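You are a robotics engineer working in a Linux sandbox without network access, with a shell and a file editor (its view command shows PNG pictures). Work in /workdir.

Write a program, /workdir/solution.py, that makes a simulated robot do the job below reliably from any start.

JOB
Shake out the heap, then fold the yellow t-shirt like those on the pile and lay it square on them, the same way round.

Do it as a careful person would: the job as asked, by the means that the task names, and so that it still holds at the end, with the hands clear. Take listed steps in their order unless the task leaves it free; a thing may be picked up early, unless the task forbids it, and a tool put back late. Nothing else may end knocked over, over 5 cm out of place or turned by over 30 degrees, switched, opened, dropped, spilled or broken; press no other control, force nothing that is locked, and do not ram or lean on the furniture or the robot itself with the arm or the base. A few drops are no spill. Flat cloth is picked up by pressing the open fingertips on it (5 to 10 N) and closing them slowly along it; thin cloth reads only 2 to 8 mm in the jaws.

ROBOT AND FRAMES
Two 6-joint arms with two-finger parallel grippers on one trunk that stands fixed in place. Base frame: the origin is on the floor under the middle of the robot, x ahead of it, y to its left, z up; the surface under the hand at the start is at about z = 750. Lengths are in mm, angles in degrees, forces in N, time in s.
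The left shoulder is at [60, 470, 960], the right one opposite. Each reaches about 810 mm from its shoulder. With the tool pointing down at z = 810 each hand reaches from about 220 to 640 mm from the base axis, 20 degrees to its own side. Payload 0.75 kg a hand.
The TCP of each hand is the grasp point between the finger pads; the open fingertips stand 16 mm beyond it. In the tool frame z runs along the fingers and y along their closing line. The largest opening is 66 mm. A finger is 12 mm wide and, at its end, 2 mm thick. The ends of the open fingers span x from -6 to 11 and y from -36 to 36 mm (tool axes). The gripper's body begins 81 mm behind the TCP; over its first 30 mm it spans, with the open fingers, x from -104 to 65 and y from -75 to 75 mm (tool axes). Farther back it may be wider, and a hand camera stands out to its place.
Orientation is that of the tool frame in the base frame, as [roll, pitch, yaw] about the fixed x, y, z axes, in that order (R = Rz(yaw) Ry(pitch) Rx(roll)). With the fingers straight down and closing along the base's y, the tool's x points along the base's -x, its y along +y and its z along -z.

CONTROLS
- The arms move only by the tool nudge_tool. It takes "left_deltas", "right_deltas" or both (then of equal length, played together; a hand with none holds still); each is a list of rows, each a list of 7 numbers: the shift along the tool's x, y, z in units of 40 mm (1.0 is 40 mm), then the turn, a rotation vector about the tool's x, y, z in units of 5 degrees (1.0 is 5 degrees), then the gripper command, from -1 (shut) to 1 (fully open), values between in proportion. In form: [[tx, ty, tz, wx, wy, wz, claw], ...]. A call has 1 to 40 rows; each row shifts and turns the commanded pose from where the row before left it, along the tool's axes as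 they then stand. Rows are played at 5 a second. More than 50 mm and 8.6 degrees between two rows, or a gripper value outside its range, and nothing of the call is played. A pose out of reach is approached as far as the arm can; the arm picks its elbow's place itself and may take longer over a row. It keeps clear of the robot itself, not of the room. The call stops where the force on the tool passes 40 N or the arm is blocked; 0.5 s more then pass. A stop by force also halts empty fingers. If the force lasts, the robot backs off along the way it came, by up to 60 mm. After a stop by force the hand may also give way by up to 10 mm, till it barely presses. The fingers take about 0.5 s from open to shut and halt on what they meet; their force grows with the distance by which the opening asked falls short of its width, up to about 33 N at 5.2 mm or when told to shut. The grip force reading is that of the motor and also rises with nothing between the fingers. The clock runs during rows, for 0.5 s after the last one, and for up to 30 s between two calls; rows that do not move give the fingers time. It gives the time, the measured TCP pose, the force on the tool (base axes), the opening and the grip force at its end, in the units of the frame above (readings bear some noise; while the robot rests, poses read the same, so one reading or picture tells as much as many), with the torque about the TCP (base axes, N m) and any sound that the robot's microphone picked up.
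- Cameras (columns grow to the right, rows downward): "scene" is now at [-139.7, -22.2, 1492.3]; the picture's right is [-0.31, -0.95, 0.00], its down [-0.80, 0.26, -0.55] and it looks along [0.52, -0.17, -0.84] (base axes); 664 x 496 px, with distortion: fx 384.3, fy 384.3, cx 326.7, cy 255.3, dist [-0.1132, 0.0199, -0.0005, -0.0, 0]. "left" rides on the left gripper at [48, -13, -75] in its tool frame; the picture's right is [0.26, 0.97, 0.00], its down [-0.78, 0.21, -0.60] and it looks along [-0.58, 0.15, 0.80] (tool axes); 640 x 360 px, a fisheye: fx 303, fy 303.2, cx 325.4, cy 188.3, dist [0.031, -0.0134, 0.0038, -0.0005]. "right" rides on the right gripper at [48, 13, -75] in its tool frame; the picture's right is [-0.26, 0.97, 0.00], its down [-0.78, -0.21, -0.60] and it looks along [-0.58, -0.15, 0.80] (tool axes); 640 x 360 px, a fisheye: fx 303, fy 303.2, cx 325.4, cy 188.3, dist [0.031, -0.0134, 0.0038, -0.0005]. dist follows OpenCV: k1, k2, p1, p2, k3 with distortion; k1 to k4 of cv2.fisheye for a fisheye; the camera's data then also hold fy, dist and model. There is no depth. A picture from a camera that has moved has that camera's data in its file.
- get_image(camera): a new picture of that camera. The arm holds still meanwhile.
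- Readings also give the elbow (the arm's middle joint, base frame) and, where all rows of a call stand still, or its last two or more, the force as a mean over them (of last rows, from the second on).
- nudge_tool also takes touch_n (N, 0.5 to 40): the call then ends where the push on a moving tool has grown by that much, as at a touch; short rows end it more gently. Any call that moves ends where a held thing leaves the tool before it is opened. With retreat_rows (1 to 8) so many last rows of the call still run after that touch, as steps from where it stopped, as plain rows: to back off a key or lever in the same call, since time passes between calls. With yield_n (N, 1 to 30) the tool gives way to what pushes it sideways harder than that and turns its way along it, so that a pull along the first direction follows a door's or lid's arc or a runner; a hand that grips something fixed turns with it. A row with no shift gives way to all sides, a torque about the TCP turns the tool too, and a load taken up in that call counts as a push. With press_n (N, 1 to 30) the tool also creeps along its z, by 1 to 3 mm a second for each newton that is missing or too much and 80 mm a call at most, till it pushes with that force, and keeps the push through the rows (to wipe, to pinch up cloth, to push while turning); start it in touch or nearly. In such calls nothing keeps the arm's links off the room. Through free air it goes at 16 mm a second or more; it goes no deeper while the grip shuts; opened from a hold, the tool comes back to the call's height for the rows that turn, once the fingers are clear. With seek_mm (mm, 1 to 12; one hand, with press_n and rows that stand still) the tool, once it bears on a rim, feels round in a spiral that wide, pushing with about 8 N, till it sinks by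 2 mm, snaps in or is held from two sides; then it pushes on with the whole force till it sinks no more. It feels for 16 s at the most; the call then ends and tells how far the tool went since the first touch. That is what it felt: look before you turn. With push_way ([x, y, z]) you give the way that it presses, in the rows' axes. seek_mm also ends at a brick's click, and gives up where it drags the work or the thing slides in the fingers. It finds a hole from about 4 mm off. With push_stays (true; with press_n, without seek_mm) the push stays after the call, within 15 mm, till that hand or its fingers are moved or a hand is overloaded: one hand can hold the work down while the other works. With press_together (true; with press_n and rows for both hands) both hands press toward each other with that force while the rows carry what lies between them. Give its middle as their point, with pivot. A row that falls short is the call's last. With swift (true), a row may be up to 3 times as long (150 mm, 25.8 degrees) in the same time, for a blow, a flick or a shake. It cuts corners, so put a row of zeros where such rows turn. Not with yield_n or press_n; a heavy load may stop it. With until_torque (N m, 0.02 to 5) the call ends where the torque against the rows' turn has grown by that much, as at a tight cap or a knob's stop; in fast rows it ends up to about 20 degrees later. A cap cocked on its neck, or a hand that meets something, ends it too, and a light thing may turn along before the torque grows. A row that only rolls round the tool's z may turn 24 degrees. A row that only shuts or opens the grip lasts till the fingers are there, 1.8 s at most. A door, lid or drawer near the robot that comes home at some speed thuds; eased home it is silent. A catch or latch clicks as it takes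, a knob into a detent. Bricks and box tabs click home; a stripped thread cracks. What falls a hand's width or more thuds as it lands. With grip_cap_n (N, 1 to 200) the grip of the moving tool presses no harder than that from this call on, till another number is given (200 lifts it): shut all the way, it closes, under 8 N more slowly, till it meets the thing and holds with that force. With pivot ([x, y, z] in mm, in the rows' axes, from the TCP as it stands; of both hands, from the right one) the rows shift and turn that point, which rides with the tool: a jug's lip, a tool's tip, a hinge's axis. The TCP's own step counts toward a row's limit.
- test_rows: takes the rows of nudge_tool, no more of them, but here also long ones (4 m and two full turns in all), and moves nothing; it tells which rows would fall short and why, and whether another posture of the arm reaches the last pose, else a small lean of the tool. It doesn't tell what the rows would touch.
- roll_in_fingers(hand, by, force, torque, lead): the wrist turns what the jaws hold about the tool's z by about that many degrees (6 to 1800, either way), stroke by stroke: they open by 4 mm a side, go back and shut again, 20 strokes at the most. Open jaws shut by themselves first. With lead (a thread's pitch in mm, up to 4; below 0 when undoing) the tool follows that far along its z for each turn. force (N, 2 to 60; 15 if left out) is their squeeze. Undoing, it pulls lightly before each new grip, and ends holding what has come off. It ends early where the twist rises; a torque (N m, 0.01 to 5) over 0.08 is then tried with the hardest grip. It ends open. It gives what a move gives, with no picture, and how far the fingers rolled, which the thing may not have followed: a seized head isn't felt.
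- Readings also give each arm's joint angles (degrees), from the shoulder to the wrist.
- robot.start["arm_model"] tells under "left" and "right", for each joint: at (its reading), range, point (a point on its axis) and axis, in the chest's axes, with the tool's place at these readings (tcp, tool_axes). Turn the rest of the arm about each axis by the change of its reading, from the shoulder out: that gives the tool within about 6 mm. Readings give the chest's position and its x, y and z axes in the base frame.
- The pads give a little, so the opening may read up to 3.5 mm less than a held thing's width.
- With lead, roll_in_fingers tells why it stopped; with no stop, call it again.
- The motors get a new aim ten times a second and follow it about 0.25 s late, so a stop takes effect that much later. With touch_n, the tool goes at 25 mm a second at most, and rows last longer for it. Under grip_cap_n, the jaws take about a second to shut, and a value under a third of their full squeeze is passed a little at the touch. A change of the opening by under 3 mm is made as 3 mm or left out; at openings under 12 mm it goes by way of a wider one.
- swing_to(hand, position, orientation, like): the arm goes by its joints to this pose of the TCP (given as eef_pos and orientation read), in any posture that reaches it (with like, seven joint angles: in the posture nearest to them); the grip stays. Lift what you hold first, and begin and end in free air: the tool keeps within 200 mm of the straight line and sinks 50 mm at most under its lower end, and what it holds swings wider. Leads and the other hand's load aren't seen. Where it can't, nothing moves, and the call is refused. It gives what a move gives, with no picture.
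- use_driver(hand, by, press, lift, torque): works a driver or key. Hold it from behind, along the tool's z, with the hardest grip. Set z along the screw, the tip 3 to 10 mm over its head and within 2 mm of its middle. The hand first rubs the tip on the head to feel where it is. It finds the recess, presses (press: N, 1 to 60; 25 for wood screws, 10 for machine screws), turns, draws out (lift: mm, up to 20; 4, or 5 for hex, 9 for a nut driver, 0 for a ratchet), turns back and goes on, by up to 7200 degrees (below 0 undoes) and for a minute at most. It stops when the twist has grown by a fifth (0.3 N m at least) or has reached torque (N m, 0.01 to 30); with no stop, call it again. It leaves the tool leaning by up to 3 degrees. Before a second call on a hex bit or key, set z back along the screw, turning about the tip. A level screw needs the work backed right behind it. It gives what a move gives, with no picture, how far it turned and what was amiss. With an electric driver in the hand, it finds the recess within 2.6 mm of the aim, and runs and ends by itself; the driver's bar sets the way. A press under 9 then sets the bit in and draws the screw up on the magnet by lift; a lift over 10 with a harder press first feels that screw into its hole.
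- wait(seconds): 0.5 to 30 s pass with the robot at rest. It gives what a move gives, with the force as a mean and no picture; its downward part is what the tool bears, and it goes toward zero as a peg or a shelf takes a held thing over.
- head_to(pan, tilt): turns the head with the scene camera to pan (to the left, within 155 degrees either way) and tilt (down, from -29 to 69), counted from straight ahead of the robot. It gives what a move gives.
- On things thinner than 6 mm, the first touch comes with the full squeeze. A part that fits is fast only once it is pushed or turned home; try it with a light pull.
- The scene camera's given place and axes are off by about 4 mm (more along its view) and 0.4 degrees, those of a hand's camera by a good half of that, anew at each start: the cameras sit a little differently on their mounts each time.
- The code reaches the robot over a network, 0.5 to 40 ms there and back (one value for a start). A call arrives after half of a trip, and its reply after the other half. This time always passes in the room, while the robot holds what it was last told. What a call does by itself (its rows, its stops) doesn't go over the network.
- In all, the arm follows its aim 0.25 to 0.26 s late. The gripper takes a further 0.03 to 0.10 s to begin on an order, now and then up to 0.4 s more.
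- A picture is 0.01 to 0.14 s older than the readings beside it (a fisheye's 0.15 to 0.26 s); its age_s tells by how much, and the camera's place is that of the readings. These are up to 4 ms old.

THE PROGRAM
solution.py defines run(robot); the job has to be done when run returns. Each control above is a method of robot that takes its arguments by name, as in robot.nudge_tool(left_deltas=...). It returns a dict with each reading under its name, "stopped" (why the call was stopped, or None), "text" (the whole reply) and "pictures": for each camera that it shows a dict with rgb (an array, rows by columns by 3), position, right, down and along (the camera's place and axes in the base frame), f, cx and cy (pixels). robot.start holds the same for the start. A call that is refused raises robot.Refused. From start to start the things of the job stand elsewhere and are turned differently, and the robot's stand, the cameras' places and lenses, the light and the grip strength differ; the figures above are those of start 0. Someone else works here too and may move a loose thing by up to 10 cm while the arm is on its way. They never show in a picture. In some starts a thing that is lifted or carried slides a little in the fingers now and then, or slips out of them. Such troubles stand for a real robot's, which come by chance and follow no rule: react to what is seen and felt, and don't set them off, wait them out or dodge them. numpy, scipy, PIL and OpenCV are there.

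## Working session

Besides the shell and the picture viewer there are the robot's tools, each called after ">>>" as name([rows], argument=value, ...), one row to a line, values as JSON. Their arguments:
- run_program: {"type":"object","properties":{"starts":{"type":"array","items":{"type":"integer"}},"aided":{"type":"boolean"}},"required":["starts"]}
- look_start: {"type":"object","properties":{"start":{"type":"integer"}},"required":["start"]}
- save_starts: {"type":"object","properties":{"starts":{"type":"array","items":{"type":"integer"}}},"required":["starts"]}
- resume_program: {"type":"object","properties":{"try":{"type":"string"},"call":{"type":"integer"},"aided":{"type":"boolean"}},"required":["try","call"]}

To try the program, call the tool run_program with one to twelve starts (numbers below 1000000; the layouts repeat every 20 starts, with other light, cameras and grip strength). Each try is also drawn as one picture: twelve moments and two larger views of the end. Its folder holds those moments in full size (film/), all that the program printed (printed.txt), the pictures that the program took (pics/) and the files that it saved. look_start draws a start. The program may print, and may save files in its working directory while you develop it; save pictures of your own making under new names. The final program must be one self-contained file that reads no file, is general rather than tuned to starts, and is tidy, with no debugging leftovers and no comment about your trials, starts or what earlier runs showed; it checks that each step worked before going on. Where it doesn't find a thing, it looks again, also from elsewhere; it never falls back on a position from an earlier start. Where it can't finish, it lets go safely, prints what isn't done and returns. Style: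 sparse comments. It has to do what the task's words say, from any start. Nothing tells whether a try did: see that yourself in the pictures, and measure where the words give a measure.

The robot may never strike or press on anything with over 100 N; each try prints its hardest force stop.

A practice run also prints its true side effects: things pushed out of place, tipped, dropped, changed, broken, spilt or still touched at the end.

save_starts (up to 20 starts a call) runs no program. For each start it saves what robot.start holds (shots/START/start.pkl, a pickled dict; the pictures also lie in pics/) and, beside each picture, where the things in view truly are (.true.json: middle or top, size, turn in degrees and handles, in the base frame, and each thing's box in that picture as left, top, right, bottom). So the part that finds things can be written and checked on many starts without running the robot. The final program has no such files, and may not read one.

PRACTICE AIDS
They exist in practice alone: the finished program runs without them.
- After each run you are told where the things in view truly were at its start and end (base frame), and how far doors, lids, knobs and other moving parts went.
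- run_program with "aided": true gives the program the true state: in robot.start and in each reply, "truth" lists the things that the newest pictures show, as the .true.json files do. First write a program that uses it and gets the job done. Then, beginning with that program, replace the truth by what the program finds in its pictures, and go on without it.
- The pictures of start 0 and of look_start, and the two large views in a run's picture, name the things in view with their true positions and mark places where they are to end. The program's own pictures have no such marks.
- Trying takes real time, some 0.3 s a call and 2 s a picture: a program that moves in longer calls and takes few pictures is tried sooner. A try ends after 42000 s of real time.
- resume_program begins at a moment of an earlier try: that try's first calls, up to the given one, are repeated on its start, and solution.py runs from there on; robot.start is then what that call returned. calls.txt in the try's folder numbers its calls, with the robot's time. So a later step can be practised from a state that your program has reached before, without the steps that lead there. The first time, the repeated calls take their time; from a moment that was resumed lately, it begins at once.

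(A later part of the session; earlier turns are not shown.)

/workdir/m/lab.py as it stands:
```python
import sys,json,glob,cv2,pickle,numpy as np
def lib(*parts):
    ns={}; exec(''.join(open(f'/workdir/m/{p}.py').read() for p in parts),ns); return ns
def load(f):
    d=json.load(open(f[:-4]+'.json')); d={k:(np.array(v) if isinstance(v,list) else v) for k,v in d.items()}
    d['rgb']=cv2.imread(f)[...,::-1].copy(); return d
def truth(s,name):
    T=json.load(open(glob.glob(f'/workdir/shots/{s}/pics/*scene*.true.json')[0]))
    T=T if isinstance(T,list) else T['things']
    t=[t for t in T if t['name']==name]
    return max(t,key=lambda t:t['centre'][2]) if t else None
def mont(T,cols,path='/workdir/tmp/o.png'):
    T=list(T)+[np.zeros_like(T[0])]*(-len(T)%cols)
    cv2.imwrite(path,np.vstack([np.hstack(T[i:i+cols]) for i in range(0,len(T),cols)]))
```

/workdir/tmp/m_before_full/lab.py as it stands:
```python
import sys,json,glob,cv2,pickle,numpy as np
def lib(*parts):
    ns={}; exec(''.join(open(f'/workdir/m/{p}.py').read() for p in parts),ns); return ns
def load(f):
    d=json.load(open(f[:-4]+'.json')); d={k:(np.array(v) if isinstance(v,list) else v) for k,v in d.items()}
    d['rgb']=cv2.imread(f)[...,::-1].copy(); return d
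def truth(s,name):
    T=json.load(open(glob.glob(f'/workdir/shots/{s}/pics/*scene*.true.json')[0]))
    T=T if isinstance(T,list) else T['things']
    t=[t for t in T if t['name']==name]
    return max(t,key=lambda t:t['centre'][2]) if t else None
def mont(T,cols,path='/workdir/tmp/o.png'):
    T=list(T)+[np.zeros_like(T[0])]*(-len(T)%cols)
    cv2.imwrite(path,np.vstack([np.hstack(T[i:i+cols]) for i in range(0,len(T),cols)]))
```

View /workdir/tmp/o.png

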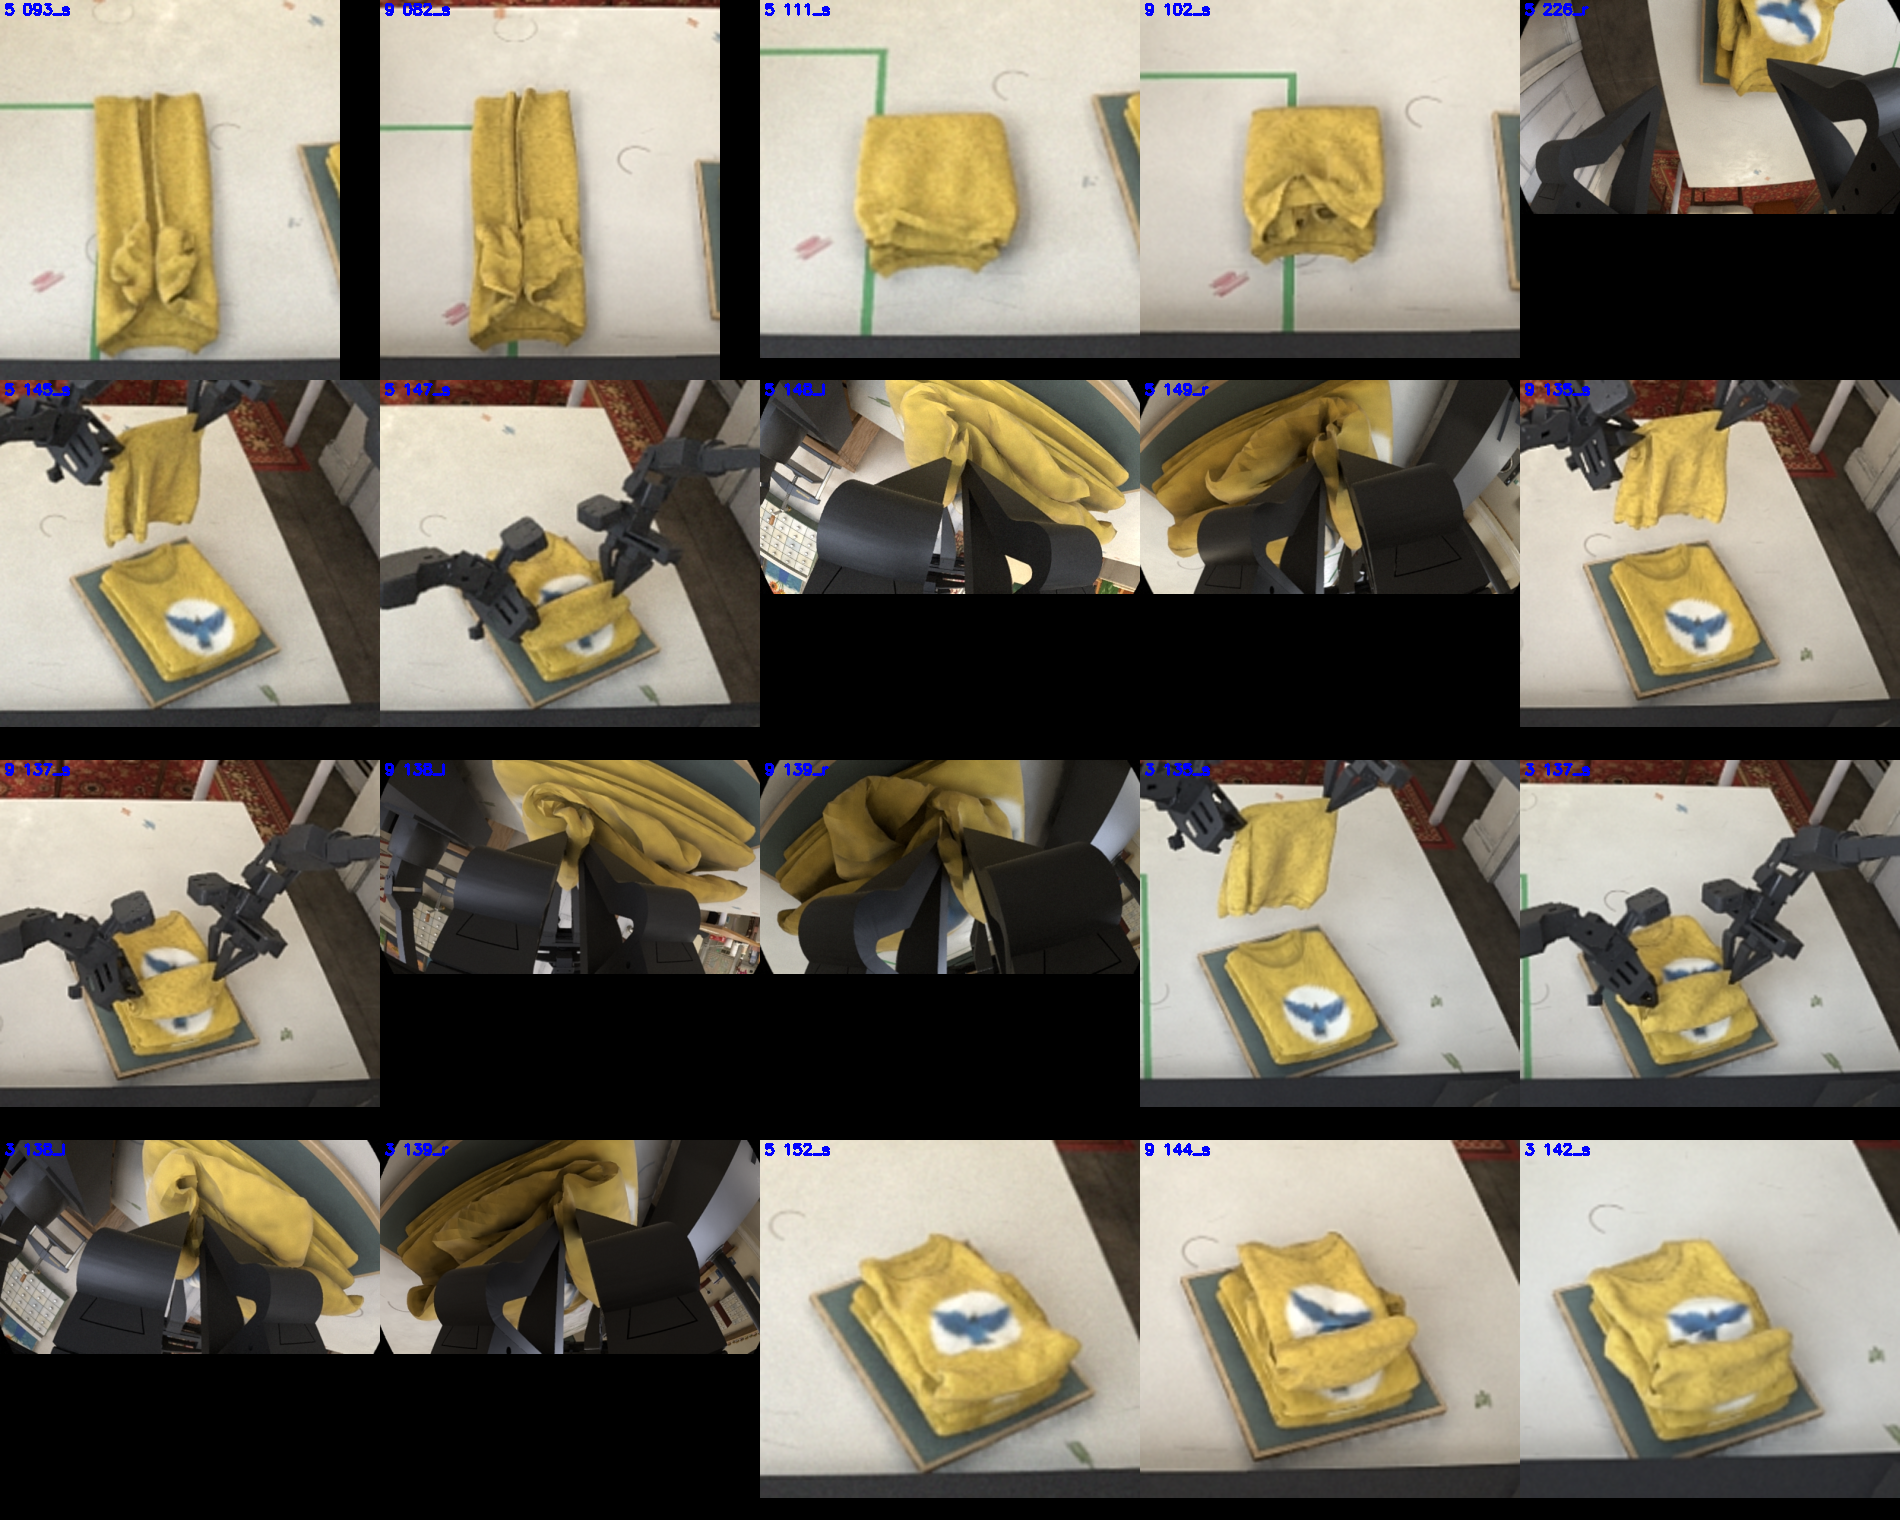

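```bash
cd /workdir; R=runs/025_start; for s in 0 1 2 3 5 7 8 9 12 15 18 19; do echo "$s: $(grep '   tip' $R$s/log.txt | head -4 | sed 's/   tip//' | tr '\n' ';' | tr -s ' ')"; done; echo; grep -B22 -m1 'Trying again' ${R}7/log.txt | cut -c1-140; echo; grep -B24 -m1 'Not done' ${R}2/log.txt | cut -c1-140;  for s in 5 15 19; do grep -E '^(board|goal)' $R$s/log.txt | tr -s ' ' | cut -c1-150 | sed 's/array//g'; echo; done
```

```text
0:  left [326. 68.3] [332.1 75.4]; right [ 384. -144.4] [ 384.6 -149.8]; left [532.8 167.2] [520.1 179.6]; right [ 503.6 -118.9] [ 503.1 -119.9];
1:  left [486. 96.3] [478.9 95.2]; right [ 532. -119.2] [ 531.4 -117.6]; left [566.8 183.6] [554. 182.6]; right [461.9 -98.8] [459. -92.5];
2:  left [478. 141.9] [474.5 143.3]; right [550. -64.9] [535.2 -77.9]; left [568.8 178.9] [560.3 181.1]; right [ 475.7 -102.9] [ 459.5 -107.9];
3:  left [350. 73.7] [340.3 72.4]; right [522.3 -60. ] [511.9 -75.6]; left [556.8 169.6] [539.4 168.7]; right [ 535.6 -115.2] [ 523.2 -124.2];
5:  left [450. 173.6] [446.6 183.7]; right [551.7 -17.2] [551. -24.8]; left [558.8 179.2] [557.8 186.8]; right [ 463.9 -100.9] [ 461. -103.];
7:  left [355.9 12.3] [356. 6.5]; right [ 395.9 -203.7] [ 398.7 -215.4];
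8:  left [416. 9.2] [419.7 16. ]; right [ 439.7 -207.6] None; left [416. 9.2] [422.8 13.9]; right [ 439.9 -207.6] None;
9:  left [430. 82.4] [432.2 81.1]; right [ 489.9 -128.9] [ 489.7 -139.2]; left [546.8 183.7] [546.8 186.2]; right [ 469.9 -108.8] [ 471.3 -114.8];
12:  left [482. 163.2] [483.1 156.5]; right [554. -46.3] [555.1 -43.9]; left [565.6 187.7] [564.9 186.7]; right [410. -83.6] [409.1 -73.9];
15:  left [346. 123.7] [344.3 115.4]; right [453.9 -68.7] [458.8 -75.3]; left [538.8 178.8] [532.8 171.4]; right [ 493.6 -113.6] [ 494.5 -113. ];
18:  left [423.9 183.2] None; left [425.7 182.3] None; left [425.7 182.3] None; left [424. 182.8] None;
19:  left [470. -90.8] [ 501.7 -103.2]; right [ 486. -311.6] [ 470.4 -311.5]; left [542.7 229.6] [524.8 236.9]; right [495.9 -31.6] [493.2 -33. ];

#13 nudge_tool pinch<take<take_tips dt 22 10:28 clock 12.7 stop None
    l [359, -9, 751] lag [4, -10, 16] F [-3, 2, 11] w 2.5 q [0, 39, 0]
    r [400, -199, 755] lag [5, 8, 11] F [-2, -1, 14] w 6.2 q [2, 21, -3]
#14 nudge_tool take_tips<hang_by_ends<spread dt 31 10:28 clock 13.8 stop None
    l [352, 2, 813] lag [-4, 2, -12] F [4, -6, -4] w 2.2 q [0, 49, 0]
    r [390, -209, 826] lag [-6, -1, -8] F [0, 0, -5] w 5.3 q [1, 36, -3]
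#15 nudge_tool stretch<hang_by_ends<spread dt 63 10:29 clock 16.3 stop None
    l [480, 215, 1189] lag [0, 1, -11] F [1, -1, -4] w 2.2 q [1, 46, 0]
    r [480, -76, 1195] lag [0, -2, -5] F [-7, -8, -6] w 5.3 q [0, 50, 0]
#16 nudge_tool stretch<hang_by_ends<spread dt 16 10:30 clock 17.1 stop None
    l [480, 243, 1197] lag [0, -1, -3] F [7, -4, 4] w 2.2 q [1, 46, 0]
    r [482, -98, 1191] lag [2, 6, -9] F [8, 8, 5] w 5.3 q [0, 50, 0]
#17 nudge_tool stretch<hang_by_ends<spread dt 17 10:30 clock 17.8 stop None
    l [480, 273, 1197] lag [0, -1, -3] F [6, -3, 4] w 2.2 q [2, 46, -1]
    r [482, -129, 1191] lag [2, 5, -9] F [7, 6, 5] w 5.3 q [0, 48, 0]
#18 nudge_tool stretch<hang_by_ends<spread dt 17 10:30 clock 18.6 stop None
    l [480, 301, 1197] lag [0, -3, -3] F [6, -4, 4] w 2.2 q [2, 46, -1]
    r [481, -158, 1193] lag [1, 7, -7] F [8, 8, 5] w 5.6 q [1, 48, 0]
#19 nudge_tool stretch<hang_by_ends<spread dt 38 10:31 clock 20.2 stop stopped in row 1 (right hand): the held thing left the tool; the comm
    TEXT stopped in row 1 (right hand): the held thing left the tool; the commanded pose is now the measured one
    l [481, 336, 1196] lag [1, 2, -4] F [3, -1, 4] w 2.2 q [2, 46, -1]
    r [481, -191, 1194] lag [1, 3, -6] F [-2, -1, 0] w 0.0 q [1, 47, 0]
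Trying again: stopped in row 1 (right hand): the held thing left the tool; the commanded pose is now the measured one

board [ 420.  -449.    -2.5] true [ 415. -442.   -2.]
goal [ 380. -275.   24.] plan (array([ 474.70856681, -571.50294983,   87.5       ]), array([ 492.67852274, -367.20933143,  116.37707287]), (
#115 nudge_tool stroke<slide_board<do dt 8 10:56 clock 143.1 stop None
    r [475, -598, 762] lag [2, 6, 0] F [2, -1, 3] w 64.0 q [18, 55, 58]
#116 nudge_tool press<stroke<slide_board dt 1 10:56 clock 143.8 stop None
    r [475, -598, 758] lag [3, 6, -1] F [1, -2, 3] w 64.0 q [18, 55, 58]
#117 nudge_tool press<stroke<slide_board dt 1 10:56 clock 144.6 stop None
    r [474, -597, 756] lag [2, 6, -1] F [2, -1, 2] w 64.0 q [18, 55, 58]
#118 nudge_tool press<stroke<slide_board dt 1 10:56 clock 145.3 stop None
    r [473, -597, 754] lag [2, 6, 0] F [2, 0, 3] w 64.0 q [18, 54, 57]
#119 nudge_tool press<stroke<slide_board dt 1 10:56 clock 146.0 stop None
    r [473, -597, 750] lag [2, 6, -1] F [1, -1, 2] w 64.0 q [18, 54, 57]
#120 nudge_tool press<stroke<slide_board dt 1 10:56 clock 146.7 stop None
    r [472, -596, 747] lag [2, 6, -2] F [2, -1, 2] w 64.0 q [18, 53, 57]
#121 nudge_tool press<stroke<slide_board dt 2 10:56 clock 147.4 stop None
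    r [472, -596, 745] lag [3, 6, -1] F [3, 0, 3] w 64.0 q [18, 53, 57]
#122 nudge_tool press<stroke<slide_board dt 2 10:56 clock 148.1 stop None
    r [471, -596, 742] lag [3, 6, -1] F [2, 0, 4] w 64.0 q [18, 52, 56]
#123 nudge_tool press<stroke<slide_board dt 2 10:56 clock 148.9 stop None
    r [471, -596, 739] lag [3, 6, -2] F [2, 0, 3] w 64.0 q [18, 52, 56]
#124 nudge_tool press<stroke<slide_board dt 1 10:56 clock 149.6 stop None
    r [471, -596, 737] lag [3, 6, -2] F [2, -1, 3] w 64.0 q [18, 52, 56]
#125 nudge_tool press<stroke<slide_board dt 2 10:56 clock 150.3 stop None
    r [469, -595, 734] lag [2, 7, -2] F [1, -1, 3] w 64.0 q [18, 51, 56]
Not done: the fingers found nothing to press on
board [ 432. -312. -3.5] true [ 435. -306. -3.]
goal [ 420. -340. 10.] plan (([ 359.47504087, -187.33994103, 266.5 ]), ([ 324.35593268, -239.39573523, 278.48582377]), ('right', 14))
board [ 433. -346. 6.] true [ 436. -340. 6.]
goal [ 430. -350. 5.] plan False
board [ 433. -346. 6.] true [ 436. -340. 6.]
goal [ 430. -350. 5.] plan False
board [ 433. -346. 6.] true [ 436. -340. 6.]
goal [ 430. -350. 5.] plan False
board [ 433. -346. 6.] true [ 436. -340. 6.]
goal [ 380. -280. 24.] plan (([ 562.2878464 , -332.41129978, 186. ]), ([ 525.54489057, -314.81552223, 190.58553671]), ('right', 14))
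board [ 395. -351. 10.] true [ 398. -345. 10.]
goal [ 380. -280. 24.] plan (([ 474.9262465, -458.7580397, 100. ]), ([ 476.12923718, -370.10912488, 112.37588837]), ('right', 14))
board [ 376. -286. 23.] true [ 378. -281. 23.]
goal [ 380. -280. 24.] plan False
board [ 376. -286. 23.] true [ 378. -281. 23.]
goal [ 432. -312. -3.5] plan (([ 310.70216751, -183.35404016, 293. ]), ([ 392.21551371, -259.483991 , 286.11635614]), ('right', 14))
board [ 416. -384. 19.] true [ 419. -378. 19.]
goal [ 432. -312. -3.5] plan (([ 398.337064 , -516.99631834, 109. ]), ([ 394.23676183, -370.69185177, 102.6721505 ]), ('right', 14))
board [ 386. -253. 13.5] true [ 388. -248. 14.]
goal [ 432. -312. -3.5] plan (([ 377.43395475, -131.64670228, 283.5 ]), ([ 436.56399793, -196.46393749, 271.15788344]), ('right', 14))
board [ 397. -325. 3.5] true [ 399. -319. 3.]
goal [ 432. -312. -3.5] plan (([ 409.63687122, -204.0028534 , 273.5 ]), ([ 435.12221694, -239.78689944, 267.32894172]), ('right', 14))
board [ 398. -366. 0.] true [ 401. -360. 0.]
goal [ 432. -312. -3.5] plan (([ 318., -486., 90.]), ([ 329.52259982, -421.95952236, 84.13297077]), ('right', 14))
board [ 401. -319. -6.5] true [ 404. -312. -6.]
goal [ 432. -312. -3.5] plan (([ 271.83565876, -304.28358221, -6.5 ]), ([ 296.25398606, -299.64991036, -8.052092 ]), ('right', 14))
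board [ 418. -320. -5.5] true [ 420. -314. -5.]
goal [ 432. -312. -3.5] plan False

board [ 477. -306. 29.5] true [ 484. -300. 30.]
goal [ 460. -340. 10.] plan (([ 483.86948546, -439.98809712, 119.5 ]), ([ 435.19444481, -413.47340501, 109.45243139]), ('right', 14))
board [ 460. -274. 20.] true [ 468. -268. 21.]
goal [ 440. -340. 10.] plan (([ 494.13299246, -133.87527404, 290. ]), ([ 506.63253304, -210.93570359, 282.95956492]), ('right', 14))
board [ 469. -351. 10.] true [ 477. -344. 10.]
goal [ 470. -350. 10.] plan False
board [ 469. -351. 10.] true [ 477. -344. 10.]
goal [ 470. -350. 10.] plan False
board [ 469. -351. 10.] true [ 477. -344. 10.]
goal [ 470. -350. 10.] plan False
board [ 469. -351. 10.] true [ 477. -344. 10.]
goal [ 380. -265. 24.] plan (([ 568.62240156, -455.28507615, 100. ]), ([ 523.75674277, -347.21913942, 110.56065262]), ('right', 14))
board [ 442. -245. 17.5] true [ 450. -240. 18.]
goal [ 380. -265. 24.] plan (([ 386.84096504, -136.5680819 , 287.5 ]), ([ 369.53996958, -222.58152006, 299.84211656]), ('right', 14))
board [ 465. -304. 27.5] true [ 472. -298. 28.]
goal [ 380. -265. 24.] plan (([ 391.84994975, -206.79367228, 297.5 ]), ([ 388.43489094, -250.59250983, 303.67105828]), ('right', 14))
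board [ 481. -333. 31.5] true [ 489. -327. 32.]
goal [ 380. -265. 24.] plan (([ 560.75263105, -424.86684843, 121.5 ]), ([ 468.88191538, -361.62155907, 114.61635614]), ('right', 14))
board [ 437. -245. 20.5] true [ 445. -239. 21.]
goal [ 380. -265. 24.] plan False
board [ 437. -245. 20.5] true [ 445. -239. 21.]
goal [ 477. -306. 29.5] plan (([ 338.77478289, -153.61178017, 290.5 ]), ([ 367.85281101, -227.29069903, 298.3897699 ]), ('right', 14))
board [ 469. -311. 29.] true [ 477. -305. 29.]
goal [ 477. -306. 29.5] plan False

board [ 407. -477. -0.5] true [ 401. -466. -1.]
goal [ 410. -460. 0.] plan False
board [ 407. -477. -1.] true [ 401. -466. -1.]
goal [ 410. -460. 0.] plan False
board [ 407. -477. -0.5] true [ 401. -466. -1.]
goal [ 410. -460. 0.] plan False
board [ 407. -477. -1.] true [ 401. -466. -1.]
goal [ 380. -290. 24.] plan (([ 444.89961903, -597.67981968, 89. ]), ([ 454.21069492, -386.7651634 , 111.00157933]), ('right', 14))
board [ 384. -293. 16.5] true [ 378. -284. 16.]
goal [ 380. -290. 24.] plan (([ 485.92533796, -179.3724264 , 196.5 ]), ([ 465.51715585, -172.05253372, 200.61285245]), ('right', 14))
board [ 368. -298. 18.5] true [ 363. -289. 19.]
goal [ 380. -290. 24.] plan (([ 481.94245119, -386.41446611, 108.5 ]), ([ 487.72153187, -366.26120471, 112.49527459]), ('right', 14))
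board [ 367. -294. 19.5] true [ 362. -285. 20.]
goal [ 380. -290. 24.] plan False
board [ 367. -294. 19.5] true [ 362. -285. 20.]
goal [ 407. -477. -1.] plan (([ 364.64883654, -167.5307467 , 289.5 ]), ([ 437.93471966, -351.54700915, 268.87351938]), ('right', 14))
board [ 385. -474. -4.5] true [ 380. -463. -4.]
goal [ 407. -477. -1.] plan False
```

```bash
cd /workdir; python3 m/pic.py 4 460 '025_8,18,7,0:take_tips:0,1' '025_12:survey.*s$:2,3,4,5@180,480,130,360' '025_12:take_tips:2,3,6,7'
```

```text
(no output)
```

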